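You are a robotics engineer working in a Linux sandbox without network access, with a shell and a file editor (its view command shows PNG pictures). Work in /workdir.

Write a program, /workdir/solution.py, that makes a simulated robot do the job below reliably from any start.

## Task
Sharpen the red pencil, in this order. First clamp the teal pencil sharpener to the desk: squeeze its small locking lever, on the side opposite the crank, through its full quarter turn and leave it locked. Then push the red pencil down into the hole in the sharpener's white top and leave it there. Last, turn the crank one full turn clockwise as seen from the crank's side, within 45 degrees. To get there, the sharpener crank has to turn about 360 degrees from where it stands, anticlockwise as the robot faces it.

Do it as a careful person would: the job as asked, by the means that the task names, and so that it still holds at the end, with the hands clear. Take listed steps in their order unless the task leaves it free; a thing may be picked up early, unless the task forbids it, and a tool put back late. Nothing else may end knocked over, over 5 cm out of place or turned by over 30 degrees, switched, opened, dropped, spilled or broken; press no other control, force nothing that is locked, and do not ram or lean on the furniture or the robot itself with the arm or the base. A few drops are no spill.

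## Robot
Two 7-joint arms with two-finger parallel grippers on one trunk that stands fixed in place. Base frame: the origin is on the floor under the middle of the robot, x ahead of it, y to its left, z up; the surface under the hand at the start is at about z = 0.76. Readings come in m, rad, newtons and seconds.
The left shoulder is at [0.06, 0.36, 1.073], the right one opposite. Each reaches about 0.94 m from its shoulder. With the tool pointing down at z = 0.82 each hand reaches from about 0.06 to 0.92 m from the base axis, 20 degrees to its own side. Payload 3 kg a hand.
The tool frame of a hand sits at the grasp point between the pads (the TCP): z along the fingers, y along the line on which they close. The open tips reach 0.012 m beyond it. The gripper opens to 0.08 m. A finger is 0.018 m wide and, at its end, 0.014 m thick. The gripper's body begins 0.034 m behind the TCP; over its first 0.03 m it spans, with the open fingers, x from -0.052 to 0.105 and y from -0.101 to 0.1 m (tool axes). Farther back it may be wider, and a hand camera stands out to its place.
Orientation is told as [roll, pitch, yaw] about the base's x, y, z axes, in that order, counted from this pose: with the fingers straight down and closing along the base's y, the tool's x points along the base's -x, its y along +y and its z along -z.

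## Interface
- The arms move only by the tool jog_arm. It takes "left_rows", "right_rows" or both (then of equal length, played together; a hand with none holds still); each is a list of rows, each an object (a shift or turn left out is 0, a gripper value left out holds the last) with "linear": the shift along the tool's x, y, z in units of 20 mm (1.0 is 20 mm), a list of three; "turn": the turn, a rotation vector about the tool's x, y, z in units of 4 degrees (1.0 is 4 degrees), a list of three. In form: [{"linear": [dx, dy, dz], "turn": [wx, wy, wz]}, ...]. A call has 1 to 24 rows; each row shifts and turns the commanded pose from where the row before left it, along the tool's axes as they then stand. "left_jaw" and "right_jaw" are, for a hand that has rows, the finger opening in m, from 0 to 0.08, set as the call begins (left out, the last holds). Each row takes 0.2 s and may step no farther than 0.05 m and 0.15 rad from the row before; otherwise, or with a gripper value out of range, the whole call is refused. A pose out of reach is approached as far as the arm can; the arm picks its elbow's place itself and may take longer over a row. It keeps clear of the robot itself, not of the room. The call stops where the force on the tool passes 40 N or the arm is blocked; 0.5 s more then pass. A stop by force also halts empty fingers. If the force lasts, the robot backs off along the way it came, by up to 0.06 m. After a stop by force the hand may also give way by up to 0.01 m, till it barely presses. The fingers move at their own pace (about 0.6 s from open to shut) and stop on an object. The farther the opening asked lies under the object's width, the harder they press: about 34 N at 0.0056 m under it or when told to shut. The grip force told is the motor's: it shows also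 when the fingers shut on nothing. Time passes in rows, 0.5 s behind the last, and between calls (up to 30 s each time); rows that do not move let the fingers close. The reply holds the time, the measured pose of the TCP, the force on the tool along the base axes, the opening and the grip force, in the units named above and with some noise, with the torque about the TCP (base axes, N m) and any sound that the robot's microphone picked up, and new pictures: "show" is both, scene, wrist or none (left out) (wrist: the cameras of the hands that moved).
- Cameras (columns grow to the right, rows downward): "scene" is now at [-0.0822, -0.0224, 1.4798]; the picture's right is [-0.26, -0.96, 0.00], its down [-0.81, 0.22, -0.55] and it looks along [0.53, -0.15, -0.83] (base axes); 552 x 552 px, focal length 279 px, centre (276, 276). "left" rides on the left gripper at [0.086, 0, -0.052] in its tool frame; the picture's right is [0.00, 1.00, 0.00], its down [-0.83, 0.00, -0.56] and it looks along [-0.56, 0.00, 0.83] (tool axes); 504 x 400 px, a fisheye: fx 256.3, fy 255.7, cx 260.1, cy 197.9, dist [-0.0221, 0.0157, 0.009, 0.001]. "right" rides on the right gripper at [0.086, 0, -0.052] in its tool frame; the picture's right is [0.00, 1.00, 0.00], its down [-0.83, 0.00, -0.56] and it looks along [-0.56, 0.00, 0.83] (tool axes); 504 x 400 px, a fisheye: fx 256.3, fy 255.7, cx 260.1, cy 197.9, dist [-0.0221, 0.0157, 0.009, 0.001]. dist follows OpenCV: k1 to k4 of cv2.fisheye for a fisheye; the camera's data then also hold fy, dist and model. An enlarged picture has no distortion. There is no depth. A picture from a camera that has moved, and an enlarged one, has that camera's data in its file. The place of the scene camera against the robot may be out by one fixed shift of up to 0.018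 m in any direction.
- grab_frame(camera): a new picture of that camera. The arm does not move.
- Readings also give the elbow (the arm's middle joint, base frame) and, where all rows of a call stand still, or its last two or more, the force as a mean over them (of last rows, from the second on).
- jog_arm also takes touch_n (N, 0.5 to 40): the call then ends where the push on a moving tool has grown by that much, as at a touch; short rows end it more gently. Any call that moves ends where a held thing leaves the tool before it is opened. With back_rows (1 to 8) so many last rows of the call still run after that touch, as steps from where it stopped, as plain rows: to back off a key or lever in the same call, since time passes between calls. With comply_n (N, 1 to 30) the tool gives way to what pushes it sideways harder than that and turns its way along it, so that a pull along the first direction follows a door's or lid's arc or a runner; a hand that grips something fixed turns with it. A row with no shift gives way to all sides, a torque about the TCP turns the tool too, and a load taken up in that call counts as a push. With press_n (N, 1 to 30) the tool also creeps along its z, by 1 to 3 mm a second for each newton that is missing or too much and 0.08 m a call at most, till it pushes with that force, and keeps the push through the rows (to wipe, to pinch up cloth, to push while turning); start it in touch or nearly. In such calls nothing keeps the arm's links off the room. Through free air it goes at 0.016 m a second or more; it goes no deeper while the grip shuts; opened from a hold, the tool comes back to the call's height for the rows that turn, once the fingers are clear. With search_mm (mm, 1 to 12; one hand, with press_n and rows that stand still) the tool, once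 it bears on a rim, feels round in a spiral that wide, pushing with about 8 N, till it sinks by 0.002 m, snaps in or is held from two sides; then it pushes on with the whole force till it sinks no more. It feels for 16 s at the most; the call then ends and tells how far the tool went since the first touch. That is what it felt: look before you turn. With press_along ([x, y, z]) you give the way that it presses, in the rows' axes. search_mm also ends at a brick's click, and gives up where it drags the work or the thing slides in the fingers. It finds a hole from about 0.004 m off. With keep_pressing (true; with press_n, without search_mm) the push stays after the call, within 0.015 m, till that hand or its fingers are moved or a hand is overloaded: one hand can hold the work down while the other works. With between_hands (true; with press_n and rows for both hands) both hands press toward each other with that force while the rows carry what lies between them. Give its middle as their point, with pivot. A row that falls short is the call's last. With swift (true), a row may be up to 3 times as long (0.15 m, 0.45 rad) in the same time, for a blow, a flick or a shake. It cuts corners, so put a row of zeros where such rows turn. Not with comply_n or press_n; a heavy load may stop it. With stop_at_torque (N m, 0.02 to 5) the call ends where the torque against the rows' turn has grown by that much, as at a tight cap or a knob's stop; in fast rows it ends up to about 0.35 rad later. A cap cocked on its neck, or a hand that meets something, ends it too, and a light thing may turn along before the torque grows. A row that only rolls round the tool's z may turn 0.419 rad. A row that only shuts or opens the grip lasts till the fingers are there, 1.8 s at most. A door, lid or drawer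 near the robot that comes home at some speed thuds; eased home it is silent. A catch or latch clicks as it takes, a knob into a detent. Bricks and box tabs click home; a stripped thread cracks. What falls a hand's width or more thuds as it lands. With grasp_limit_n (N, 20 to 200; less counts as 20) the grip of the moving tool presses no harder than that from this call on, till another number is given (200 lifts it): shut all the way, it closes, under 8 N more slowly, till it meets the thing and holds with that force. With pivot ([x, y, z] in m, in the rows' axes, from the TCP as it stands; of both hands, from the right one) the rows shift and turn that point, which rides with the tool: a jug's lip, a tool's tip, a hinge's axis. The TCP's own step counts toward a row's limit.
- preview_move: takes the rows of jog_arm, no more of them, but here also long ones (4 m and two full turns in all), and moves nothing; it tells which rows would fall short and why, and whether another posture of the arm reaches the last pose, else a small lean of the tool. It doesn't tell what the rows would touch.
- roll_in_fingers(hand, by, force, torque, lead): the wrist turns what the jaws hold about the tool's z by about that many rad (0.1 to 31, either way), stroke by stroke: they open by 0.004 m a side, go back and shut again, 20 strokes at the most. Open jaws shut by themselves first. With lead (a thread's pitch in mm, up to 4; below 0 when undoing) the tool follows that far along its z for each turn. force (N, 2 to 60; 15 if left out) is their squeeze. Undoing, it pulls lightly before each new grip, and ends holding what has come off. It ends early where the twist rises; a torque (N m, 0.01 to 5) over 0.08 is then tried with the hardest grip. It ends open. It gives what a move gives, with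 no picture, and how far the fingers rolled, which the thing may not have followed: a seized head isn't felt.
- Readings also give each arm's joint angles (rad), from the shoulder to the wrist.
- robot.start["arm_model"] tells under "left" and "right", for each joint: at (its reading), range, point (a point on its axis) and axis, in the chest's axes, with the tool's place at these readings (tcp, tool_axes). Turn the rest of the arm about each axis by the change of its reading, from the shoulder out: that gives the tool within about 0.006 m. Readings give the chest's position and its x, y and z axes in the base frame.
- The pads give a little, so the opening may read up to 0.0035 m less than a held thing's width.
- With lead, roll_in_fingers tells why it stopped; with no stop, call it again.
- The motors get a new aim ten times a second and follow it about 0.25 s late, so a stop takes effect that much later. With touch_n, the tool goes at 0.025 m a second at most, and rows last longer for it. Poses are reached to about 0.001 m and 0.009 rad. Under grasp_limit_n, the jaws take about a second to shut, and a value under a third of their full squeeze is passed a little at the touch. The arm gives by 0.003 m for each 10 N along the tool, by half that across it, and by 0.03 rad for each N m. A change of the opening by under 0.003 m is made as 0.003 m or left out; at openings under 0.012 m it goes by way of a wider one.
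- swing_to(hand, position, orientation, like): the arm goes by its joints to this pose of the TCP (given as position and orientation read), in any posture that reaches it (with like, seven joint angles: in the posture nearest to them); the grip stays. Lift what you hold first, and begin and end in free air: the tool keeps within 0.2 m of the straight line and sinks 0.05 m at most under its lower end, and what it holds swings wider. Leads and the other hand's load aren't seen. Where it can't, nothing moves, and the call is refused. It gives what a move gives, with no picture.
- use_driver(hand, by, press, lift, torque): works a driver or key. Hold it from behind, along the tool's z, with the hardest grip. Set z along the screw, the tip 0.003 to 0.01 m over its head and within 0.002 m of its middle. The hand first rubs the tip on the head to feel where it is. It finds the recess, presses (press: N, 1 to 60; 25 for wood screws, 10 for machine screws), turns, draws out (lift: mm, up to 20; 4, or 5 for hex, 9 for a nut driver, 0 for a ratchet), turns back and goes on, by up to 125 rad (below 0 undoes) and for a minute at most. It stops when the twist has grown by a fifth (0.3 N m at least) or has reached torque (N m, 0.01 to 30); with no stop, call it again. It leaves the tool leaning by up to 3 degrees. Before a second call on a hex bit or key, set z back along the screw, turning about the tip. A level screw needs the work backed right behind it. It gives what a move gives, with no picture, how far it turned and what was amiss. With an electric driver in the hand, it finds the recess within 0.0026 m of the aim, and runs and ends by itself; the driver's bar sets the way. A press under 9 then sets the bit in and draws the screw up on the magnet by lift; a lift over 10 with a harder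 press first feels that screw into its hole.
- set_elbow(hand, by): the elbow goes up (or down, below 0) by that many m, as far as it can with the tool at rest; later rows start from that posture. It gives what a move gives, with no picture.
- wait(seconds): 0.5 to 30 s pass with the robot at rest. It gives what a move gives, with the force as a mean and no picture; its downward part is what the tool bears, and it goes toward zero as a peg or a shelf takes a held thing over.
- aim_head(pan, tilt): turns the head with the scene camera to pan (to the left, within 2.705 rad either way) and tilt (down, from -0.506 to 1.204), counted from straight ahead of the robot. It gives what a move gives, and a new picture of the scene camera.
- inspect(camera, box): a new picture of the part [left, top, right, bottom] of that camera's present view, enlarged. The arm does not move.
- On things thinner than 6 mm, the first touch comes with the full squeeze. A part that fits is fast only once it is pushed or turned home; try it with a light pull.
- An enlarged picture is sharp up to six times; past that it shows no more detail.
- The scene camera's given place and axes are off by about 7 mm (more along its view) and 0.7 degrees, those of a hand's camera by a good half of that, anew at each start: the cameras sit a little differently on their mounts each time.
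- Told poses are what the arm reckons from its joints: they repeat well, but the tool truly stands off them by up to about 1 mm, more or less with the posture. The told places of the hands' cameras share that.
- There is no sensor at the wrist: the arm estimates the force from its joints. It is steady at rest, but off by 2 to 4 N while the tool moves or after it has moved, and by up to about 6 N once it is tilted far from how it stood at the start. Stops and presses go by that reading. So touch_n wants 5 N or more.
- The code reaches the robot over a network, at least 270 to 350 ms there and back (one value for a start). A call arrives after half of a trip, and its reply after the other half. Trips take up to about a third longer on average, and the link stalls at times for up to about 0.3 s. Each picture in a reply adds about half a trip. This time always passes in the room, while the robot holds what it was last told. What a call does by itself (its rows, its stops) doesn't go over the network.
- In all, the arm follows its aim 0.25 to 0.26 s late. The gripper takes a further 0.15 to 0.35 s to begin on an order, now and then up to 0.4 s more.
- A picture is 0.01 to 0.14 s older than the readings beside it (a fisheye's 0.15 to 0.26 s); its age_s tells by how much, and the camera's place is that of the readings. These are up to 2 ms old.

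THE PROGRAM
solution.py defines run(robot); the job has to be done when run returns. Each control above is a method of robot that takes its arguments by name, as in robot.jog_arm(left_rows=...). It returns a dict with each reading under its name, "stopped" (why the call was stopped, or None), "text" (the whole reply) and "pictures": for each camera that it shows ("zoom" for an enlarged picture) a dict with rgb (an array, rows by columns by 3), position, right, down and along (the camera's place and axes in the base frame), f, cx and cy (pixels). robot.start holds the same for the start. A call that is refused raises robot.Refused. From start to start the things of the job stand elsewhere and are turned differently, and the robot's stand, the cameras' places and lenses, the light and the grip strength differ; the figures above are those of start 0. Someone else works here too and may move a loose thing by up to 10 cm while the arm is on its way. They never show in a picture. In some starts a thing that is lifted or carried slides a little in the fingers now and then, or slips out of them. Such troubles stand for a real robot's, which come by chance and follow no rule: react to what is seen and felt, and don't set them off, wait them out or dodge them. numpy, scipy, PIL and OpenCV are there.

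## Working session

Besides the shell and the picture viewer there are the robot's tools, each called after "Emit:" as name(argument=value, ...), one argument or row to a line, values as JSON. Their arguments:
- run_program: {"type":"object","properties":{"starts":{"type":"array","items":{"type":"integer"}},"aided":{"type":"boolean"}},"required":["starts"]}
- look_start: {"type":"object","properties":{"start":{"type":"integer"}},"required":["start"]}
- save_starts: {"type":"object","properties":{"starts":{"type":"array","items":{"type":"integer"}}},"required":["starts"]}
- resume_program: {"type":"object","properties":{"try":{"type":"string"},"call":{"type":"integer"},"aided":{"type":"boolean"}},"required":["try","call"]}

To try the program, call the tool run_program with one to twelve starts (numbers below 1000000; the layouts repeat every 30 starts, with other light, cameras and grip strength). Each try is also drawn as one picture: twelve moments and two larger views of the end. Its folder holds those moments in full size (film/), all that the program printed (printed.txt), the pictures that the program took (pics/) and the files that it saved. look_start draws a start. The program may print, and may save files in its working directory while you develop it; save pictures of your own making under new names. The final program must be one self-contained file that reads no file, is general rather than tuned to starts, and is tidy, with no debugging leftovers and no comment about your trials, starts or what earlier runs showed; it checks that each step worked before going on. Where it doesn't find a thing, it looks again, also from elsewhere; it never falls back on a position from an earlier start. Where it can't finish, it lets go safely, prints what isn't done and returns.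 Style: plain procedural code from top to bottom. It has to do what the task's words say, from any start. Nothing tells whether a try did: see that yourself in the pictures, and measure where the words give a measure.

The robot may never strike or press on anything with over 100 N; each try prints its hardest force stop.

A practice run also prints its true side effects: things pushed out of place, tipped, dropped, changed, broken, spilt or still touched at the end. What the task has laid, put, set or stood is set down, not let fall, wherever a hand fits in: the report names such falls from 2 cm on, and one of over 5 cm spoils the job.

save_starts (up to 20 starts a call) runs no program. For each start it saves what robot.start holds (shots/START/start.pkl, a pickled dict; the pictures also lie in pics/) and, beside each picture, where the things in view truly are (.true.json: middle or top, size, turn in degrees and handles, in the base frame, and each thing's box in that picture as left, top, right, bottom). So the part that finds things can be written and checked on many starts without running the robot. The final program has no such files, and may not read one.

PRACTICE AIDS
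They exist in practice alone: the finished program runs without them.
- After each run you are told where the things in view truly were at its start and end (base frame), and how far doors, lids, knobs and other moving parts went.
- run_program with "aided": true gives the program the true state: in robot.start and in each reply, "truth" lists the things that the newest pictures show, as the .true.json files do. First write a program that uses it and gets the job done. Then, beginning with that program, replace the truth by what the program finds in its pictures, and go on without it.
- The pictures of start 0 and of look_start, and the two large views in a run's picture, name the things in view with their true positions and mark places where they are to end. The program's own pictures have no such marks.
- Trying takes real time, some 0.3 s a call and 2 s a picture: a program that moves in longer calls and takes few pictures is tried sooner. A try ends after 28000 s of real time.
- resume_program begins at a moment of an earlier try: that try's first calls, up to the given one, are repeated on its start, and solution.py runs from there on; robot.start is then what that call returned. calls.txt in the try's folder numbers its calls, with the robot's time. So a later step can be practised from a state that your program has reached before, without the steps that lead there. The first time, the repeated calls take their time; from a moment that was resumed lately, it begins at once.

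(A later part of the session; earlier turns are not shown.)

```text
truly, at the start (base frame, m): suction lever middle [0.595, 0.18, 0.803], turned to 0.0 degrees (shut 0.0, open 90.0); coloured pencil middle [0.326, -0.134, 0.763], turned -145.0 degrees; sharpener hole top [0.636, 0.163, 0.845], turned 68.0 degrees; sharpener crank middle [0.684, 0.143, 0.851], turned to 0.0 degrees (shut 0.0, open 360.0); rubber stamp middle [0.67, -0.22, 0.799], turned -78.0 degrees; dial middle [0.74, -0.11, 0.808], turned to 0.0 degrees (shut 0.0, open 355.0); the mystery of the old mill cover middle [0.462, 0.518, 0.804], turned to -0.0 degrees (shut 0.0, open 178.0); paperback book middle [0.462, 0.518, 0.799], turned -49.0 degrees; hattie and the kite cover middle [0.46, 0.516, 0.794], turned to -0.0 degrees (shut 0.0, open 178.0); reading record card middle [0.56, -0.295, 0.76], turned -90.0 degrees; paperback book middle [0.46, 0.516, 0.787], turned -49.0 degrees; scribbled card middle [0.6, 0.31, 0.76], its own corners [[0.544, 0.359, 0.76], [0.583, 0.238, 0.76], [0.656, 0.261, 0.76], [0.617, 0.382, 0.76]], 100% lying open; pencil sharpener middle [0.636, 0.163, 0.82], turned 68.0 degrees; paperback book middle [0.46, 0.516, 0.778], turned -49.0 degrees; reading timer middle [0.74, -0.11, 0.777], turned -90.0 degrees; puzzle club cover middle [0.459, 0.515, 0.775], turned to -0.0 degrees (shut 0.0, open 178.0)
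truly, at the end (base frame, m): suction lever middle [0.586, 0.161, 0.782], turned to 90.0 degrees (shut 0.0, open 90.0); coloured pencil middle [0.637, 0.169, 0.919], turned -94.0 degrees; sharpener hole top [0.636, 0.163, 0.845], turned 67.0 degrees; sharpener crank middle [0.684, 0.142, 0.851], turned to 357.9 degrees (shut 0.0, open 360.0); coloured pencil middle [0.38, -0.451, 0.763], turned 90.0 degrees; coloured pencil middle [0.45, -0.401, 0.763], turned 90.0 degrees; the mystery of the old mill cover middle [0.462, 0.518, 0.804], turned to -0.0 degrees (shut 0.0, open 178.0); paperback book middle [0.462, 0.518, 0.799], turned -49.0 degrees; hattie and the kite cover middle [0.46, 0.516, 0.794], turned to -0.0 degrees (shut 0.0, open 178.0); paperback book middle [0.46, 0.516, 0.787], turned -49.0 degrees; notepad middle [0.56, -0.44, 0.764], turned -88.0 degrees; paperback book middle [0.46, 0.516, 0.778], turned -49.0 degrees; puzzle club cover middle [0.459, 0.515, 0.775], turned to -0.0 degrees (shut 0.0, open 178.0); felt board eraser middle [0.555, -0.56, 0.776], turned 8.0 degrees; paperback book middle [0.459, 0.515, 0.772], turned -48.0 degrees; the lilac summer cover middle [0.458, 0.514, 0.769], turned to -0.0 degrees (shut 0.0, open 178.0)
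truly, parts that move: suction lever turns from 0 (shut) to 90 (open) degrees: 0 at the start, 0 to 90 on the way, 90 at the end; sharpener crank turns from 0 (shut) to 360 (open) degrees: 0 at the start, -0.2 to 357.9 on the way, 357.9 at the end; dial turns from 0 (shut) to 355 (open) degrees: 0 at the start, 0 to 0 on the way, 0 at the end; the mystery of the old mill cover turns from 0 (shut) to 178 (open) degrees: -0 at the start, -0 to -0 on the way, -0 at the end; hattie and the kite cover turns from 0 (shut) to 178 (open) degrees: -0 at the start, -0 to -0 on the way, -0 at the end; puzzle club cover turns from 0 (shut) to 178 (open) degrees: -0 at the start, -0 to -0 on the way, -0 at the end; the lilac summer cover turns from 0 (shut) to 178 (open) degrees: -0 at the start, -0 to -0 on the way, -0 at the end; winding key turns from 0 (shut) to 1440 (open) degrees: -0 at the start, -0 to -0 on the way, -0 at the end
Setback: the left arm was stopped on its way: stopped in row 24 (left hand): the held thing left the tool; the commanded pose is now the measured one
Done: the sharpener is clamped, the pencil is in and the crank has made its turn.

start 270: the program ran to its end; ended at 1382 s after 436 calls; force stops 1, the hardest at 40 N; side effects: none; picture: runs/038_start270/film.png
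truly, at the start (base frame, m): suction lever middle [0.575, -0.057, 0.803], turned to 0.0 degrees (shut 0.0, open 90.0); coloured pencil middle [0.407, 0.075, 0.763], turned -155.0 degrees; sharpener hole top [0.617, -0.072, 0.845], turned 71.0 degrees; sharpener crank middle [0.666, -0.089, 0.851], turned to 0.0 degrees (shut 0.0, open 360.0); desk lamp middle [0.865, 0.025, 0.988], turned -20.0 degrees; music box lid middle [0.699, -0.6, 0.85], turned to -0.0 degrees (shut 0.0, open 100.0); notepad middle [0.56, -0.49, 0.764], turned -88.0 degrees; reading record card middle [0.56, -0.345, 0.76], turned -90.0 degrees; scribbled card middle [0.6, 0.26, 0.76], its own corners [[0.544, 0.309, 0.76], [0.583, 0.188, 0.76], [0.656, 0.211, 0.76], [0.617, 0.332, 0.76]], 100% lying open; pencil sharpener middle [0.617, -0.072, 0.82], turned 71.0 degrees; coloured pencil middle [0.45, -0.451, 0.763], turned 90.0 degrees; rubber stamp middle [0.67, -0.27, 0.799], turned -78.0 degrees; winding key middle [0.628, -0.6, 0.796], turned to -0.0 degrees (shut 0.0, open 1440.0); coin middle [0.68, -0.46, 0.761], turned 0.0 degrees; felt board eraser middle [0.555, -0.61, 0.776], turned 8.0 degrees; ink pad middle [0.734, -0.37, 0.767], turned 0.0 degrees
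truly, at the end (base frame, m): suction lever middle [0.534, -0.094, 0.782], turned to 90.0 degrees (shut 0.0, open 90.0); coloured pencil middle [0.455, -0.054, 0.763], turned -106.0 degrees; sharpener hole top [0.579, -0.074, 0.845], turned 89.0 degrees; sharpener crank middle [0.631, -0.076, 0.851], turned to -0.0 degrees (shut 0.0, open 360.0); the mystery of the old mill cover middle [0.462, 0.468, 0.804], turned to -0.0 degrees (shut 0.0, open 178.0); coloured pencil middle [0.45, -0.451, 0.763], turned 90.0 degrees; paperback book middle [0.462, 0.468, 0.799], turned -49.0 degrees; coloured pencil middle [0.38, -0.501, 0.763], turned 90.0 degrees; hattie and the kite cover middle [0.46, 0.466, 0.794], turned to -0.0 degrees (shut 0.0, open 178.0); tied bunch of flowers middle [0.326, 0.658, 0.993], turned 0.0 degrees; paperback book middle [0.46, 0.466, 0.787], turned -49.0 degrees; paperback book middle [0.46, 0.466, 0.778], turned -49.0 degrees; puzzle club cover middle [0.459, 0.465, 0.775], turned to -0.0 degrees (shut 0.0, open 178.0); paperback book middle [0.459, 0.465, 0.772], turned -48.0 degrees; the lilac summer cover middle [0.458, 0.464, 0.769], turned to -0.0 degrees (shut 0.0, open 178.0); paperback book middle [0.457, 0.464, 0.764], turned -49.0 degrees
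truly, parts that move: suction lever turns from 0 (shut) to 90 (open) degrees: 0 at the start, 0 to 90 on the way, 90 at the end; sharpener crank turns from 0 (shut) to 360 (open) degrees: 0 at the start, 0 to 0 on the way, -0 at the end; music box lid turns from 0 (shut) to 100 (open) degrees: -0 at the start, -0 to -0 on the way, -0 at the end; winding key turns from 0 (shut) to 1440 (open) degrees: -0 at the start, -0 to -0 on the way, -0 at the end; the mystery of the old mill cover turns from 0 (shut) to 178 (open) degrees: -0 at the start, -0 to -0 on the way, -0 at the end; hattie and the kite cover turns from 0 (shut) to 178 (open) degrees: -0 at the start, -0 to -0 on the way, -0 at the end; puzzle club cover turns from 0 (shut) to 178 (open) degrees: -0 at the start, -0 to -0 on the way, -0 at the end; the lilac summer cover turns from 0 (shut) to 178 (open) degrees: -0 at the start, -0 to -0 on the way, -0 at the end
Setback: the pencil is no longer where it was
Setback: the left arm was stopped on its way: stopped in row 9 (left hand): the held thing left the tool; the commanded pose is now the measured one
Setback: the fingers missed the pencil
Setback: the fingers missed the pencil
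Setback: the fingers missed the pencil
Setback: the fingers missed the pencil
Setback: the left arm was stopped on its way: stopped in row 4 (left hand): the force on the tool passed its limit at 40 N (the readings are from after the stop); the commanded pose is now the measured one
Setback: the fingers missed the pencil
Setback: the fingers missed the pencil
Setback: the fingers missed the pencil
Setback: the fingers missed the pencil
Setback: the fingers missed the pencil
Setback: the fingers missed the pencil
Setback: the fingers missed the pencil
Setback: the fingers missed the pencil
Not done: putting the pencil in, turning the crank (the pencil would not go in).

start 299: the program ran to its end; ended at 615 s after 258 calls; force stops 0; side effects: none; picture: runs/038_start299/film.png
truly, at the start (base frame, m): suction lever middle [0.604, 0.039, 0.803], turned to 0.0 degrees (shut 0.0, open 90.0); coloured pencil middle [0.406, -0.091, 0.763], turned -128.0 degrees; sharpener hole top [0.649, 0.038, 0.845], turned 89.0 degrees; sharpener crank middle [0.701, 0.037, 0.851], turned to 0.0 degrees (shut 0.0, open 360.0); scribbled card middle [0.6, 0.26, 0.76], its own corners [[0.544, 0.309, 0.76], [0.583, 0.188, 0.76], [0.656, 0.211, 0.76], [0.617, 0.332, 0.76]], 100% lying open; pencil sharpener middle [0.649, 0.038, 0.82], turned 89.0 degrees; shavings tray middle [0.649, 0.027, 0.789], turned 89.0 degrees; the mystery of the old mill cover middle [0.462, 0.468, 0.804], turned to -0.0 degrees (shut 0.0, open 178.0); paperback book middle [0.462, 0.468, 0.799], turned -49.0 degrees; hattie and the kite cover middle [0.46, 0.466, 0.794], turned to -0.0 degrees (shut 0.0, open 178.0); paperback book middle [0.46, 0.466, 0.787], turned -49.0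 degrees; rubber stamp middle [0.67, -0.27, 0.799], turned -78.0 degrees; paperback book middle [0.46, 0.466, 0.778], turned -49.0 degrees; puzzle club cover middle [0.459, 0.465, 0.775], turned to -0.0 degrees (shut 0.0, open 178.0); paperback book middle [0.459, 0.465, 0.772], turned -48.0 degrees; dial middle [0.74, -0.16, 0.808], turned to 0.0 degrees (shut 0.0, open 355.0)
truly, at the end (base frame, m): suction lever middle [0.565, 0.017, 0.782], turned to 90.0 degrees (shut 0.0, open 90.0); coloured pencil middle [0.607, 0.042, 0.919], turned -56.0 degrees; sharpener hole top [0.61, 0.037, 0.845], turned 89.0 degrees; sharpener crank middle [0.662, 0.033, 0.85], turned to 351.6 degrees (shut 0.0, open 360.0); the mystery of the old mill cover middle [0.462, 0.468, 0.804], turned to -0.0 degrees (shut 0.0, open 178.0); coloured pencil middle [0.45, -0.451, 0.763], turned 90.0 degrees; coloured pencil middle [0.38, -0.501, 0.763], turned 90.0 degrees; paperback book middle [0.462, 0.468, 0.799], turned -49.0 degrees; hattie and the kite cover middle [0.46, 0.466, 0.794], turned to -0.0 degrees (shut 0.0, open 178.0); tied bunch of flowers middle [0.326, 0.658, 0.993], turned 0.0 degrees; paperback book middle [0.46, 0.466, 0.787], turned -49.0 degrees; paperback book middle [0.46, 0.466, 0.778], turned -49.0 degrees; puzzle club cover middle [0.459, 0.465, 0.775], turned to -0.0 degrees (shut 0.0, open 178.0); paperback book middle [0.459, 0.465, 0.772], turned -48.0 degrees; the lilac summer cover middle [0.458, 0.464, 0.769], turned to -0.0 degrees (shut 0.0, open 178.0); paperback book middle [0.457, 0.464, 0.764], turned -49.0 degrees
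truly, parts that move: suction lever turns from 0 (shut) to 90 (open) degrees: 0 at the start, 0 to 90 on the way, 90 at the end; sharpener crank turns from 0 (shut) to 360 (open) degrees: 0 at the start, 0 to 351.7 on the way, 351.6 at the end; the mystery of the old mill cover turns from 0 (shut) to 178 (open) degrees: -0 at the start, -0 to -0 on the way, -0 at the end; hattie and the kite cover turns from 0 (shut) to 178 (open) degrees: -0 at the start, -0 to -0 on the way, -0 at the end; puzzle club cover turns from 0 (shut) to 178 (open) degrees: -0 at the start, -0 to -0 on the way, -0 at the end; dial turns from 0 (shut) to 355 (open) degrees: 0 at the start, 0 to 0 on the way, 0 at the end; the lilac summer cover turns from 0 (shut) to 178 (open) degrees: -0 at the start, -0 to -0 on the way, -0 at the end; winding key turns from 0 (shut) to 1440 (open) degrees: -0 at the start, -0 to -0 on the way, -0 at the end
Setback: the sharpener is no longer where it was
Done: the sharpener is clamped, the pencil is in and the crank has made its turn.

start 297: the program ran to its end; ended at 453 s after 208 calls; force stops 0; side effects: none; picture: runs/038_start297/film.png
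truly, at the start (base frame, m): suction lever middle [0.619, 0.02, 0.803], turned to 0.0 degrees (shut 0.0, open 90.0); coloured pencil middle [0.31, -0.078, 0.763], turned 61.0 degrees; sharpener hole top [0.653, -0.009, 0.845], turned 49.0 degrees; sharpener crank middle [0.692, -0.043, 0.851], turned to 0.0 degrees (shut 0.0, open 360.0); reading record card middle [0.61, -0.345, 0.76], turned -90.0 degrees; coloured pencil middle [0.5, -0.451, 0.763], turned 90.0 degrees; pencil sharpener middle [0.653, -0.009, 0.82], turned 49.0 degrees; coloured pencil middle [0.43, -0.501, 0.763], turned 90.0 degrees; rubber stamp middle [0.72, -0.27, 0.799], turned -78.0 degrees; scribbled card middle [0.65, 0.26, 0.76], its own corners [[0.594, 0.309, 0.76], [0.633, 0.188, 0.76], [0.706, 0.211, 0.76], [0.667, 0.332, 0.76]], 100% lying open; shavings tray middle [0.646, -0.017, 0.789], turned 49.0 degrees; notepad middle [0.61, -0.49, 0.764], turned -88.0 degrees; dial middle [0.79, -0.16, 0.808], turned to 0.0 degrees (shut 0.0, open 355.0); the mystery of the old mill cover middle [0.512, 0.468, 0.804], turned to -0.0 degrees (shut 0.0, open 178.0); paperback book middle [0.512, 0.468, 0.799], turned -49.0 degrees; hattie and the kite cover middle [0.51, 0.466, 0.794], turned to -0.0 degrees (shut 0.0, open 178.0)
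truly, at the end (base frame, m): suction lever middle [0.605, 0.004, 0.782], turned to 90.0 degrees (shut 0.0, open 90.0); coloured pencil middle [0.654, -0.009, 0.919], turned 164.0 degrees; sharpener hole top [0.653, -0.009, 0.845], turned 49.0 degrees; sharpener crank middle [0.692, -0.044, 0.851], turned to 356.5 degrees (shut 0.0, open 360.0); coloured pencil middle [0.43, -0.501, 0.763], turned 90.0 degrees; tied bunch of flowers middle [0.376, 0.658, 0.993], turned 0.0 degrees; the mystery of the old mill cover middle [0.512, 0.468, 0.804], turned to -0.0 degrees (shut 0.0, open 178.0); coloured pencil middle [0.5, -0.451, 0.763], turned 90.0 degrees; paperback book middle [0.512, 0.468, 0.799], turned -49.0 degrees; hattie and the kite cover middle [0.51, 0.466, 0.794], turned to -0.0 degrees (shut 0.0, open 178.0); paperback book middle [0.51, 0.466, 0.787], turned -49.0 degrees; paperback book middle [0.51, 0.466, 0.778], turned -49.0 degrees; puzzle club cover middle [0.509, 0.465, 0.775], turned to -0.0 degrees (shut 0.0, open 178.0); paperback book middle [0.509, 0.465, 0.772], turned -48.0 degrees; the lilac summer cover middle [0.508, 0.464, 0.769], turned to -0.0 degrees (shut 0.0, open 178.0); paperback book middle [0.507, 0.464, 0.764], turned -49.0 degrees
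truly, parts that move: suction lever turns from 0 (shut) to 90 (open) degrees: 0 at the start, 0 to 90 on the way, 90 at the end; sharpener crank turns from 0 (shut) to 360 (open) degrees: 0 at the start, -0.7 to 356.6 on the way, 356.5 at the end; dial turns from 0 (shut) to 355 (open) degrees: 0 at the start, 0 to 0 on the way, 0 at the end; the mystery of the old mill cover turns from 0 (shut) to 178 (open) degrees: -0 at the start, -0 to -0 on the way, -0 at the end; hattie and the kite cover turns from 0 (shut) to 178 (open) degrees: -0 at the start, -0 to -0 on the way, -0 at the end; puzzle club cover turns from 0 (shut) to 178 (open) degrees: -0 at the start, -0 to -0 on the way, -0 at the end; the lilac summer cover turns from 0 (shut) to 178 (open) degrees: -0 at the start, -0 to -0 on the way, -0 at the end; ink pad lid turns from 0 (shut) to 180 (open) degrees: 180 at the start, 180 to 180 on the way, 180 at the end
Done: the sharpener is clamped, the pencil is in and the crank has made its turn.

start 276: the program ran to its end; ended at 528 s after 232 calls; force stops 0; side effects: none; picture: runs/038_start276/film.png
truly, at the start (base frame, m): suction lever middle [0.641, 0.04, 0.803], turned to 0.0 degrees (shut 0.0, open 90.0); coloured pencil middle [0.381, 0.046, 0.763], turned 114.0 degrees; sharpener hole top [0.681, 0.06, 0.845], turned 117.0 degrees; sharpener crank middle [0.728, 0.083, 0.851], turned to 0.0 degrees (shut 0.0, open 360.0); the mystery of the old mill cover middle [0.512, 0.418, 0.804], turned to -0.0 degrees (shut 0.0, open 178.0); paperback book middle [0.512, 0.418, 0.799], turned -49.0 degrees; hattie and the kite cover middle [0.51, 0.416, 0.794], turned to -0.0 degrees (shut 0.0, open 178.0); paperback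 book middle [0.51, 0.416, 0.787], turned -49.0 degrees; paperback book middle [0.51, 0.416, 0.778], turned -49.0 degrees; puzzle club cover middle [0.509, 0.415, 0.775], turned to -0.0 degrees (shut 0.0, open 178.0); paperback book middle [0.509, 0.415, 0.772], turned -48.0 degrees; the lilac summer cover middle [0.508, 0.414, 0.769], turned to -0.0 degrees (shut 0.0, open 178.0); paperback book middle [0.507, 0.414, 0.764], turned -49.0 degrees; scribbled card middle [0.65, 0.21, 0.76], its own corners [[0.594, 0.259, 0.76], [0.633, 0.138, 0.76], [0.706, 0.161, 0.76], [0.667, 0.282, 0.76]], 100% lying open; tied bunch of flowers middle [0.376, 0.608, 0.993], turned 0.0 degrees; pencil sharpener middle [0.681, 0.06, 0.82], turned 117.0 degrees
truly, at the end (base frame, m): suction lever middle [0.636, 0.04, 0.782], turned to 90.0 degrees (shut 0.0, open 90.0); coloured pencil middle [0.653, 0.092, 0.919], turned -83.0 degrees; sharpener hole top [0.654, 0.087, 0.845], turned 134.0 degrees; sharpener crank middle [0.692, 0.121, 0.85], turned to 355.7 degrees (shut 0.0, open 360.0); tied bunch of flowers middle [0.376, 0.608, 0.993], turned 0.0 degrees; the mystery of the old mill cover middle [0.512, 0.418, 0.804], turned to -0.0 degrees (shut 0.0, open 178.0); paperback book middle [0.512, 0.418, 0.799], turned -49.0 degrees; hattie and the kite cover middle [0.51, 0.416, 0.794], turned to -0.0 degrees (shut 0.0, open 178.0); paperback book middle [0.51, 0.416, 0.787], turned -49.0 degrees; paperback book middle [0.51, 0.416, 0.778], turned -49.0 degrees; puzzle club cover middle [0.509, 0.415, 0.775], turned to -0.0 degrees (shut 0.0, open 178.0); paperback book middle [0.509, 0.415, 0.772], turned -48.0 degrees; coloured pencil middle [0.43, -0.551, 0.763], turned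 90.0 degrees; coloured pencil middle [0.5, -0.501, 0.763], turned 90.0 degrees; the lilac summer cover middle [0.508, 0.414, 0.769], turned to -0.0 degrees (shut 0.0, open 178.0); paperback book middle [0.507, 0.414, 0.764], turned -49.0 degrees
truly, parts that move: suction lever turns from 0 (shut) to 90 (open) degrees: 0 at the start, 0 to 90 on the way, 90 at the end; sharpener crank turns from 0 (shut) to 360 (open) degrees: 0 at the start, -0.6 to 355.7 on the way, 355.7 at the end; the mystery of the old mill cover turns from 0 (shut) to 178 (open) degrees: -0 at the start, -0 to -0 on the way, -0 at the end; hattie and the kite cover turns from 0 (shut) to 178 (open) degrees: -0 at the start, -0 to -0 on the way, -0 at the end; puzzle club cover turns from 0 (shut) to 178 (open) degrees: -0 at the start, -0 to -0 on the way, -0 at the end; the lilac summer cover turns from 0 (shut) to 178 (open) degrees: -0 at the start, -0 to -0 on the way, -0 at the end; dial turns from 0 (shut) to 355 (open) degrees: 0 at the start, 0 to 0 on the way, 0 at the end; the secret orchard cover turns from 0 (shut) to 178 (open) degrees: -0 at the start, -0 to -0 on the way, -0 at the end
Done: the sharpener is clamped, the pencil is in and the crank has made its turn.

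start 295: the program ran to its end; ended at 449 s after 204 calls; force stops 0; side effects: none; picture: runs/038_start295/film.png
truly, at the start (base frame, m): suction lever middle [0.643, -0.022, 0.803], turned to 0.0 degrees (shut 0.0, open 90.0); coloured pencil middle [0.365, 0.05, 0.763], turned -162.0 degrees; sharpener hole top [0.679, 0.005, 0.845], turned 126.0 degrees; sharpener crank middle [0.721, 0.036, 0.851], turned to 0.0 degrees (shut 0.0, open 360.0); pencil sharpener middle [0.679, 0.005, 0.82], turned 126.0 degrees; scribbled card middle [0.65, 0.26, 0.76], its own corners [[0.594, 0.309, 0.76], [0.633, 0.188, 0.76], [0.706, 0.211, 0.76], [0.667, 0.332, 0.76]], 100% lying open; rubber stamp middle [0.72, -0.27, 0.799], turned -78.0 degrees; reading record card middle [0.61, -0.345, 0.76], turned -90.0 degrees; shavings tray middle [0.686, -0.004, 0.789], turned 126.0 degrees; the mystery of the old mill cover middle [0.512, 0.468, 0.804], turned to -0.0 degrees (shut 0.0, open 178.0); dial middle [0.79, -0.16, 0.808], turned to 0.0 degrees (shut 0.0, open 355.0); paperback book middle [0.512, 0.468, 0.799], turned -49.0 degrees; hattie and the kite cover middle [0.51, 0.466, 0.794], turned to -0.0 degrees (shut 0.0, open 178.0); paperback book middle [0.51, 0.466, 0.787], turned -49.0 degrees; coloured pencil middle [0.5, -0.451, 0.763], turned 90.0 degrees; paperback book middle [0.51, 0.466, 0.778], turned -49.0 degrees
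truly, at the end (base frame, m): suction lever middle [0.656, -0.039, 0.782], turned to 90.0 degrees (shut 0.0, open 90.0); coloured pencil middle [0.678, 0.0, 0.919], turned 76.0 degrees; sharpener hole top [0.679, 0.005, 0.845], turned 127.0 degrees; sharpener crank middle [0.722, 0.034, 0.85], turned to 353.0 degrees (shut 0.0, open 360.0); coloured pencil middle [0.43, -0.501, 0.763], turned 90.0 degrees; tied bunch of flowers middle [0.376, 0.658, 0.993], turned 0.0 degrees; the mystery of the old mill cover middle [0.512, 0.468, 0.804], turned to -0.0 degrees (shut 0.0, open 178.0); coloured pencil middle [0.5, -0.451, 0.763], turned 90.0 degrees; paperback book middle [0.512, 0.468, 0.799], turned -49.0 degrees; hattie and the kite cover middle [0.51, 0.466, 0.794], turned to -0.0 degrees (shut 0.0, open 178.0); paperback book middle [0.51, 0.466, 0.787], turned -49.0 degrees; paperback book middle [0.51, 0.466, 0.778], turned -49.0 degrees; puzzle club cover middle [0.509, 0.465, 0.775], turned to -0.0 degrees (shut 0.0, open 178.0); paperback book middle [0.509, 0.465, 0.772], turned -48.0 degrees; the lilac summer cover middle [0.508, 0.464, 0.769], turned to -0.0 degrees (shut 0.0, open 178.0); paperback book middle [0.507, 0.464, 0.764], turned -49.0 degrees
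truly, parts that move: suction lever turns from 0 (shut) to 90 (open) degrees: 0 at the start, 0 to 90 on the way, 90 at the end; sharpener crank turns from 0 (shut) to 360 (open) degrees: 0 at the start, -0.1 to 353.1 on the way, 353 at the end; the mystery of the old mill cover turns from 0 (shut) to 178 (open) degrees: -0 at the start, -0 to -0 on the way, -0 at the end; dial turns from 0 (shut) to 355 (open) degrees: 0 at the start, 0 to 0 on the way, 0 at the end; hattie and the kite cover turns from 0 (shut) to 178 (open) degrees: -0 at the start, -0 to -0 on the way, -0 at the end; puzzle club cover turns from 0 (shut) to 178 (open) degrees: -0 at the start, -0 to -0 on the way, -0 at the end; the lilac summer cover turns from 0 (shut) to 178 (open) degrees: -0 at the start, -0 to -0 on the way, -0 at the end; desk lamp switch slides from 0 (shut) to 2 (open) mm: -0 at the start, -0 to -0 on the way, -0 at the end
Done: the sharpener is clamped, the pencil is in and the crank has made its turn.

start 296: the program ran to its end; ended at 537 s after 223 calls; force stops 0; side effects: none; picture: runs/038_start296/film.png
truly, at the start (base frame, m): suction lever middle [0.604, 0.005, 0.803], turned to 0.0 degrees (shut 0.0, open 90.0); coloured pencil middle [0.326, -0.246, 0.763], turned 73.0 degrees; sharpener hole top [0.634, 0.038, 0.845], turned 138.0 degrees; sharpener crank middle [0.669, 0.077, 0.851], turned to 0.0 degrees (shut 0.0, open 360.0); rubber stamp middle [0.67, -0.27, 0.799], turned -78.0 degrees; reading record card middle [0.56, -0.345, 0.76], turned -90.0 degrees; pencil sharpener middle [0.634, 0.038, 0.82], turned 138.0 degrees; scribbled card middle [0.6, 0.26, 0.76], its own corners [[0.544, 0.309, 0.76], [0.583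, 0.188, 0.76], [0.656, 0.211, 0.76], [0.617, 0.332, 0.76]], 100% lying open; dial middle [0.74, -0.16, 0.808], turned to 0.0 degrees (shut 0.0, open 355.0); coloured pencil middle [0.45, -0.451, 0.763], turned 90.0 degrees; shavings tray middle [0.642, 0.031, 0.789], turned 138.0 degrees; notepad middle [0.56, -0.49, 0.764], turned -88.0 degrees; ink pad middle [0.734, -0.37, 0.767], turned 0.0 degrees; reading timer middle [0.74, -0.16, 0.777], turned -90.0 degrees; coin middle [0.68, -0.46, 0.761], turned 0.0 degrees
truly, at the end (base frame, m): suction lever middle [0.62, -0.01, 0.782], turned to 90.0 degrees (shut 0.0, open 90.0); coloured pencil middle [0.635, 0.043, 0.919], turned -96.0 degrees; sharpener hole top [0.634, 0.038, 0.845], turned 138.0 degrees; sharpener crank middle [0.67, 0.075, 0.85], turned to 353.4 degrees (shut 0.0, open 360.0); the mystery of the old mill cover middle [0.462, 0.468, 0.804], turned to -0.0 degrees (shut 0.0, open 178.0); paperback book middle [0.462, 0.468, 0.799], turned -49.0 degrees; coloured pencil middle [0.45, -0.451, 0.763], turned 90.0 degrees; coloured pencil middle [0.38, -0.501, 0.763], turned 90.0 degrees; hattie and the kite cover middle [0.46, 0.466, 0.794], turned to -0.0 degrees (shut 0.0, open 178.0); tied bunch of flowers middle [0.326, 0.658, 0.993], turned 0.0 degrees; paperback book middle [0.46, 0.466, 0.787], turned -49.0 degrees; paperback book middle [0.46, 0.466, 0.778], turned -49.0 degrees; puzzle club cover middle [0.459, 0.465, 0.775], turned to -0.0 degrees (shut 0.0, open 178.0); paperback book middle [0.459, 0.465, 0.772], turned -48.0 degrees; the lilac summer cover middle [0.458, 0.464, 0.769], turned to -0.0 degrees (shut 0.0, open 178.0); paperback book middle [0.457, 0.464, 0.764], turned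 -49.0 degrees
truly, parts that move: suction lever turns from 0 (shut) to 90 (open) degrees: 0 at the start, 0 to 90 on the way, 90 at the end; sharpener crank turns from 0 (shut) to 360 (open) degrees: 0 at the start, 0 to 353.5 on the way, 353.4 at the end; dial turns from 0 (shut) to 355 (open) degrees: 0 at the start, 0 to 0 on the way, 0 at the end; the mystery of the old mill cover turns from 0 (shut) to 178 (open) degrees: -0 at the start, -0 to -0 on the way, -0 at the end; hattie and the kite cover turns from 0 (shut) to 178 (open) degrees: -0 at the start, -0 to -0 on the way, -0 at the end; puzzle club cover turns from 0 (shut) to 178 (open) degrees: -0 at the start, -0 to -0 on the way, -0 at the end; the lilac summer cover turns from 0 (shut) to 178 (open) degrees: -0 at the start, -0 to -0 on the way, -0 at the end; winding key turns from 0 (shut) to 1440 (open) degrees: -0 at the start, -0 to -0 on the way, -0 at the end
Setback: the pencil is no longer where it was
Done: the sharpener is clamped, the pencil is in and the crank has made its turn.

start 291: the program ran to its end; ended at 469 s after 206 calls; force stops 0; side effects: none; picture: runs/038_start291/film.png
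truly, at the start (base frame, m): coloured pencil middle [0.335, -0.021, 0.763], turned 86.0 degrees; sharpener hole top [0.643, 0.109, 0.845], turned -87.0 degrees; sharpener crank middle [0.591, 0.107, 0.851], turned to 0.0 degrees (shut 0.0, open 360.0); the mystery of the old mill cover middle [0.462, 0.468, 0.804], turned to -0.0 degrees (shut 0.0, open 178.0); paperback book middle [0.462, 0.468, 0.799], turned -49.0 degrees; tied bunch of flowers middle [0.326, 0.658, 0.993], turned 0.0 degrees; hattie and the kite cover middle [0.46, 0.466, 0.794], turned to -0.0 degrees (shut 0.0, open 178.0); dial middle [0.74, -0.16, 0.808], turned to 0.0 degrees (shut 0.0, open 355.0); paperback book middle [0.46, 0.466, 0.787], turned -49.0 degrees; paperback book middle [0.46, 0.466, 0.778], turned -49.0 degrees; puzzle club cover middle [0.459, 0.465, 0.775], turned to -0.0 degrees (shut 0.0, open 178.0); paperback book middle [0.459, 0.465, 0.772], turned -48.0 degrees; rubber stamp middle [0.67, -0.27, 0.799], turned -78.0 degrees; the lilac summer cover middle [0.458, 0.464, 0.769], turned to -0.0 degrees (shut 0.0, open 178.0); paperback book middle [0.457, 0.464, 0.764], turned -49.0 degrees; reading timer middle [0.74, -0.16, 0.777], turned -90.0 degrees
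truly, at the end (base frame, m): coloured pencil middle [0.639, 0.113, 0.918], turned -44.0 degrees; sharpener hole top [0.643, 0.108, 0.845], turned -87.0 degrees; sharpener crank middle [0.591, 0.109, 0.85], turned to 351.4 degrees (shut 0.0, open 360.0); the mystery of the old mill cover middle [0.462, 0.468, 0.804], turned to -0.0 degrees (shut 0.0, open 178.0); coloured pencil middle [0.45, -0.451, 0.763], turned 90.0 degrees; paperback book middle [0.462, 0.468, 0.799], turned -49.0 degrees; coloured pencil middle [0.38, -0.501, 0.763], turned 90.0 degrees; hattie and the kite cover middle [0.46, 0.466, 0.794], turned to -0.0 degrees (shut 0.0, open 178.0); tied bunch of flowers middle [0.326, 0.658, 0.993], turned 0.0 degrees; paperback book middle [0.46, 0.466, 0.787], turned -49.0 degrees; paperback book middle [0.46, 0.466, 0.778], turned -49.0 degrees; puzzle club cover middle [0.459, 0.465, 0.775], turned to -0.0 degrees (shut 0.0, open 178.0); paperback book middle [0.459, 0.465, 0.772], turned -48.0 degrees; the lilac summer cover middle [0.458, 0.464, 0.769], turned to -0.0 degrees (shut 0.0, open 178.0); paperback book middle [0.457, 0.464, 0.764], turned -49.0 degrees; notepad middle [0.56, -0.49, 0.764], turned -88.0 degrees
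truly, parts that move: sharpener crank turns from 0 (shut) to 360 (open) degrees: 0 at the start, 0 to 351.5 on the way, 351.4 at the end; the mystery of the old mill cover turns from 0 (shut) to 178 (open) degrees: -0 at the start, -0 to -0 on the way, -0 at the end; hattie and the kite cover turns from 0 (shut) to 178 (open) degrees: -0 at the start, -0 to -0 on the way, -0 at the end; dial turns from 0 (shut) to 355 (open) degrees: 0 at the start, 0 to 0 on the way, 0 at the end; puzzle club cover turns from 0 (shut) to 178 (open) degrees: -0 at the start, -0 to -0 on the way, -0 at the end; the lilac summer cover turns from 0 (shut) to 178 (open) degrees: -0 at the start, -0 to -0 on the way, -0 at the end; winding key turns from 0 (shut) to 1440 (open) degrees: -0 at the start, -0 to -0 on the way, -0 at the end; suction lever turns from 0 (shut) to 90 (open) degrees: 0 at the start, 0 to 90 on the way, 90 at the end
Done: the sharpener is clamped, the pencil is in and the crank has made its turn.

start 279: the program ran to its end; ended at 465 s after 211 calls; force stops 0; side effects: none; picture: runs/038_start279/film.png
truly, at the start (base frame, m): suction lever middle [0.677, 0.058, 0.803], turned to 0.0 degrees (shut 0.0, open 90.0); coloured pencil middle [0.264, -0.08, 0.763], turned -103.0 degrees; sharpener hole top [0.635, 0.043, 0.845], turned -70.0 degrees; sharpener crank middle [0.586, 0.025, 0.851], turned to 0.0 degrees (shut 0.0, open 360.0); rubber stamp middle [0.67, -0.22, 0.799], turned -78.0 degrees; dial middle [0.74, -0.11, 0.808], turned to 0.0 degrees (shut 0.0, open 355.0); reading record card middle [0.56, -0.295, 0.76], turned -90.0 degrees; pencil sharpener middle [0.635, 0.043, 0.82], turned -70.0 degrees; reading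 timer middle [0.74, -0.11, 0.777], turned -90.0 degrees; shavings tray middle [0.631, 0.053, 0.789], turned -70.0 degrees; ink pad middle [0.734, -0.32, 0.767], turned 0.0 degrees; scribbled card middle [0.6, 0.31, 0.76], its own corners [[0.544, 0.359, 0.76], [0.583, 0.238, 0.76], [0.656, 0.261, 0.76], [0.617, 0.382, 0.76]], 100% lying open; coin middle [0.68, -0.41, 0.761], turned 0.0 degrees; ink pad lid middle [0.81, -0.32, 0.772], turned to 180.0 degrees (shut 0.0, open 180.0); notepad middle [0.56, -0.44, 0.764], turned -88.0 degrees; sponge middle [0.86, -0.13, 0.776]
truly, at the end (base frame, m): suction lever middle [0.669, 0.078, 0.782], turned to 90.0 degrees (shut 0.0, open 90.0); coloured pencil middle [0.635, 0.043, 0.919], turned 46.0 degrees; sharpener hole top [0.635, 0.043, 0.845], turned -70.0 degrees; sharpener crank middle [0.584, 0.029, 0.85], turned to 348.6 degrees (shut 0.0, open 360.0); coloured pencil middle [0.38, -0.451, 0.763], turned 90.0 degrees; coloured pencil middle [0.45, -0.401, 0.763], turned 90.0 degrees; the mystery of the old mill cover middle [0.462, 0.518, 0.804], turned to -0.0 degrees (shut 0.0, open 178.0); paperback book middle [0.462, 0.518, 0.799], turned -49.0 degrees; hattie and the kite cover middle [0.46, 0.516, 0.794], turned to -0.0 degrees (shut 0.0, open 178.0); paperback book middle [0.46, 0.516, 0.787], turned -49.0 degrees; notepad middle [0.56, -0.44, 0.764], turned -88.0 degrees; paperback book middle [0.46, 0.516, 0.778], turned -49.0 degrees; felt board eraser middle [0.555, -0.56, 0.776], turned 8.0 degrees; paperback book middle [0.459, 0.515, 0.772], turned -48.0 degrees; the lilac summer cover middle [0.458, 0.514, 0.769], turned to -0.0 degrees (shut 0.0, open 178.0); paperback book middle [0.457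, 0.514, 0.764], turned -49.0 degrees
truly, parts that move: suction lever turns from 0 (shut) to 90 (open) degrees: 0 at the start, 0 to 90 on the way, 90 at the end; sharpener crank turns from 0 (shut) to 360 (open) degrees: 0 at the start, 0 to 348.8 on the way, 348.6 at the end; dial turns from 0 (shut) to 355 (open) degrees: 0 at the start, 0 to 0 on the way, 0 at the end; ink pad lid turns from 0 (shut) to 180 (open) degrees: 180 at the start, 180 to 180 on the way, 180 at the end; the mystery of the old mill cover turns from 0 (shut) to 178 (open) degrees: -0 at the start, -0 to -0 on the way, -0 at the end; hattie and the kite cover turns from 0 (shut) to 178 (open) degrees: -0 at the start, -0 to -0 on the way, -0 at the end; puzzle club cover turns from 0 (shut) to 178 (open) degrees: -0 at the start, -0 to -0 on the way, -0 at the end; the lilac summer cover turns from 0 (shut) to 178 (open) degrees: -0 at the start, -0 to -0 on the way, -0 at the end
Done: the sharpener is clamped, the pencil is in and the crank has made its turn.
```

```bash
cd /workdir && sed -n '/stands\|guess/,$p' runs/038_start270/dbg.txt | cut -c1-230 | head -120
```

```text
317 guess scene [407.5   90.75]
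322 close left 0 34.92983 [407.21  77.17] [(130.5, np.float64(130.0)), -34.92982864379883]
322 park left [0.06 0.06 0.28 0.37 1.42 0.26 0.31]
326 pick left -0.04 0.02921  | 0
326 pick right -0.04 0.04889  | 0.06
326 pick left 0.04 0.0282  | 1.222
326 pick right 0.04 0.05284  | 0.3842
337 arrived left [ 0.72  0.13 -0.11  2.51  0.03  0.51 -2.13] off 0.04674 [ 0.43  1.25 -0.3 ]
337 hover [408.77  75.7 ] [(130.5, np.float64(130.0)), 0.05577850341796875]
339 hover None [(26.0, np.float64(25.500000000000004)), 0.0]
339 SETBACK the pencil is no longer where it was
343 park left [0.08 0.08 0.26 0.45 1.21 0.26 0.31]
350 over hole scene 0.88823867 [-4.13  8.22 -4.92] 0 0
354 park right [0.26 0.18 0.5  0.56 1.44 0.28 0.31]
360 over hole right 0.70079774 [ 0.26 -0.98  0.63] 77 76.5
360 stands [13.32 49.56 49.13] 0.07512 []
363 park right [0.11 0.08 0.18 0.84 0.66 0.25 0.37]
368 over hole right 0.74764264 [-0.03 -0.45 -0.51] 109.5 144.5
368 stands [-29.96  17.21  53.13] 0.1436 []
368 guess scene [400.    36.75]
374 close left 0 35.669693 [400.75  23.56] [(130.0, np.float64(129.5)), -35.66969299316406]
374 park left [0.04 0.06 0.2  0.28 1.12 0.26 0.31]
378 pick left -0.04 0.02556  | 0
378 pick right -0.04 0.06341  | 0.06
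378 pick left 0.04 0.0244  | 2
378 pick right 0.04 0.06892  | 0.1858
390 arrived left [ 0.71  0.18 -0.01  2.42  0.01  0.54 -1.99] off 0.04809 [ 0.72  0.16 -0.1 ]
390 hover [402.48  22.28] [(131.0, np.float64(130.5)), -1.5191822052001953]
392 hover [403.48  22.54] [(131.0, np.float64(130.5)), -1.7238483428955078]
395 down [-0.03  0.11  0.1 ]
399 picked 0.0066
401 insert 0  z[-0.31 -0.95 -0.  ] yaw70
405 stopped left stopped in row 9 (left hand): the held thing left the tool; the commanded pose is now the measured one [-2.8, -0.4, -1.6]
405 SETBACK the left arm was stopped on its way: stopped in row 9 (left hand): the held thing left the tool; the commanded pose is now the measured one
407 park left [0.01 0.06 0.11 0.17 0.31 0.26 0.31]
413 over hole scene 0.890182 [-4.13  8.36 -4.94] 8.5 8
418 park right [0.26 0.18 0.51 0.56 1.46 0.28 0.3 ]
423 over hole right 0.686818 [ 0.34 -0.95  0.72] 76.5 76
423 stands [12.91 48.85 49.63] 0.07462 []
427 park right [0.11 0.08 0.18 0.86 0.67 0.25 0.37]
432 over hole right 0.7520677 [ 0.01 -0.49 -0.53] 109 144
432 stands [-30.4   17.57  53.63] 0.1431 []
432 guess scene [448.   -35.25]
437 close left 0 29.573502 [453.52 -52.72] [(130.0, np.float64(129.5)), -29.573501586914062]
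437 park left [0.01 0.06 0.11 0.18 0.37 0.26 0.31]
441 pick left -0.04 8.236  | 0
441 pick right -0.04 205.4  | 0.0138
441 pick left 0.04 87.24  | 2
441 pick right 0.04 8.273  | 0.06
441 pick left -0.025 8.034  | 0
441 pick right -0.025 215.3  | 2.012
441 pick left 0.025 88.3  | 2
441 pick right 0.025 8.076  | 0.06
441 pick left -0.058 4.95  | 0
441 pick right -0.058 161.8  | 0.00585
441 pick left 0.058 80.9  | 2
441 pick right 0.058 4.983  | 0.03158
441 pick left -0.01 7.626  | 0.02469
441 pick right -0.01 121.6  | 2.04
441 pick left 0.01 108.6  | 2.025
441 pick right 0.01 7.672  | 0.08469
441 pick left 0.02 3.325  | 0.5225
441 pick right 0.02 7.504  | 2.734
441 pick left -0.02 187.8  | 2.437
441 pick right -0.02 3.389  | 0.7346
441 pick left 0.05 0.234  | 4
441 pick right 0.05 3.557  | 4
441 pick left -0.05 219.3  | 4
441 pick right -0.05 0.3187 j31.2 | 4
478 arrived left [ 0.57  0.3   0.14  2.24 -0.08  0.61 -1.09] off 0.02665 [0.38 0.13 0.3 ]
478 hover [456.15 -53.  ] [(131.5, np.float64(131.0)), -2.2248401641845703]
480 hover [457.19 -51.64] [(131.0, np.float64(130.5)), 0.8167028427124023]
482 stopped left stopped in row 3 (left hand): the force on the tool changed by as much as was asked; the commanded pose now lies on the row's line, as far along as the tool got [-2.3, 5.5, 2.7]
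482 down [-0.59  0.09 28.8 ]
485 SETBACK the fingers missed the pencil
488 park left [0.03 0.06 0.15 0.24 0.55 0.26 0.31]
493 over hole scene 0.88539976 [-4.06  7.99 -4.82] 0 0
497 park right [0.26 0.17 0.5  0.55 1.43 0.28 0.3 ]
503 over hole right 0.70226 [ 0.15 -1.11  0.54] 77.5 77
503 stands [13.17 49.48 49.13] 0.07562 []
507 park right [0.11 0.08 0.19 0.85 0.66 0.25 0.37]
512 over hole right 0.7593514 [ 0.13 -0.45 -0.41] 112 147
512 stands [-30.37  17.5   53.85] 0.1464 []
512 guess scene [448.   -35.25]
517 close left 0 24.33862 [452.98 -53.15] [(130.0, np.float64(129.5)), -24.338619232177734]
517 park left [0.01 0.06 0.11 0.18 0.37 0.26 0.31]
521 pick left -0.04 8.07  | 0
521 pick right -0.04 211.7  | 0.01422
521 pick left 0.04 76.62  | 2
521 pick right 0.04 8.113  | 0.06
521 pick left -0.025 7.662  | 0
521 pick right -0.025 190.8  | 2.015
521 pick left 0.025 77.95  | 2
521 pick right 0.025 7.71  | 0.06
521 pick left -0.058 5.129  | 0
521 pick right -0.058 167.9  | 0.0061
521 pick left 0.058 70.13  | 2
521 pick right 0.058 5.168  | 0.03134
521 pick left -0.01 7.265  | 0.02469
521 pick right -0.01 108.6  | 2.042
521 pick left 0.01 94.56  | 2.025
521 pick right 0.01 7.317  | 0.08469
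521 pick left 0.02 3.102  | 0.5225
521 pick right 0.02 7.177  | 2.737
521 pick left -0.02 171.6  | 2.436
521 pick right -0.02 3.173  | 0.7287
521 pick left 0.05 0.1721  | 4
521 pick right 0.05 3.468  | 4
521 pick left -0.05 204.2  | 4
521 pick right -0.05 0.2636 j31.2 | 4
552 arrived left [ 0.64  0.39  0.2   2.11 -0.12  0.65 -0.93] off 0.0315 [ 0.29 -0.04 -0.2 ]
552 hover [455.86 -54.22] [(129.0, np.float64(128.5)), -9.265571594238281]
554 hover [456.5  -53.78] [(128.5, np.float64(128.0)), -9.23906421661377]
556 stopped left stopped in row 2 (left hand): the force on the tool changed by as much as was asked; the commanded pose now lies on the row's line, as far along as the tool got [-3.1, 1.6, 0.7]
556 down [-0.44 -0.6  31.9 ]
558 SETBACK the fingers missed the pencil
561 park left [0.03 0.06 0.14 0.21 0.45 0.26 0.31]
566 over hole scene 0.88593507 [-4.11  7.97 -4.87] 0 0
571 park right [0.26 0.17 0.49 0.55 1.42 0.28 0.3 ]
576 over hole right 0.6906028 [ 0.37 -1.02  0.77] 79 78.5
```

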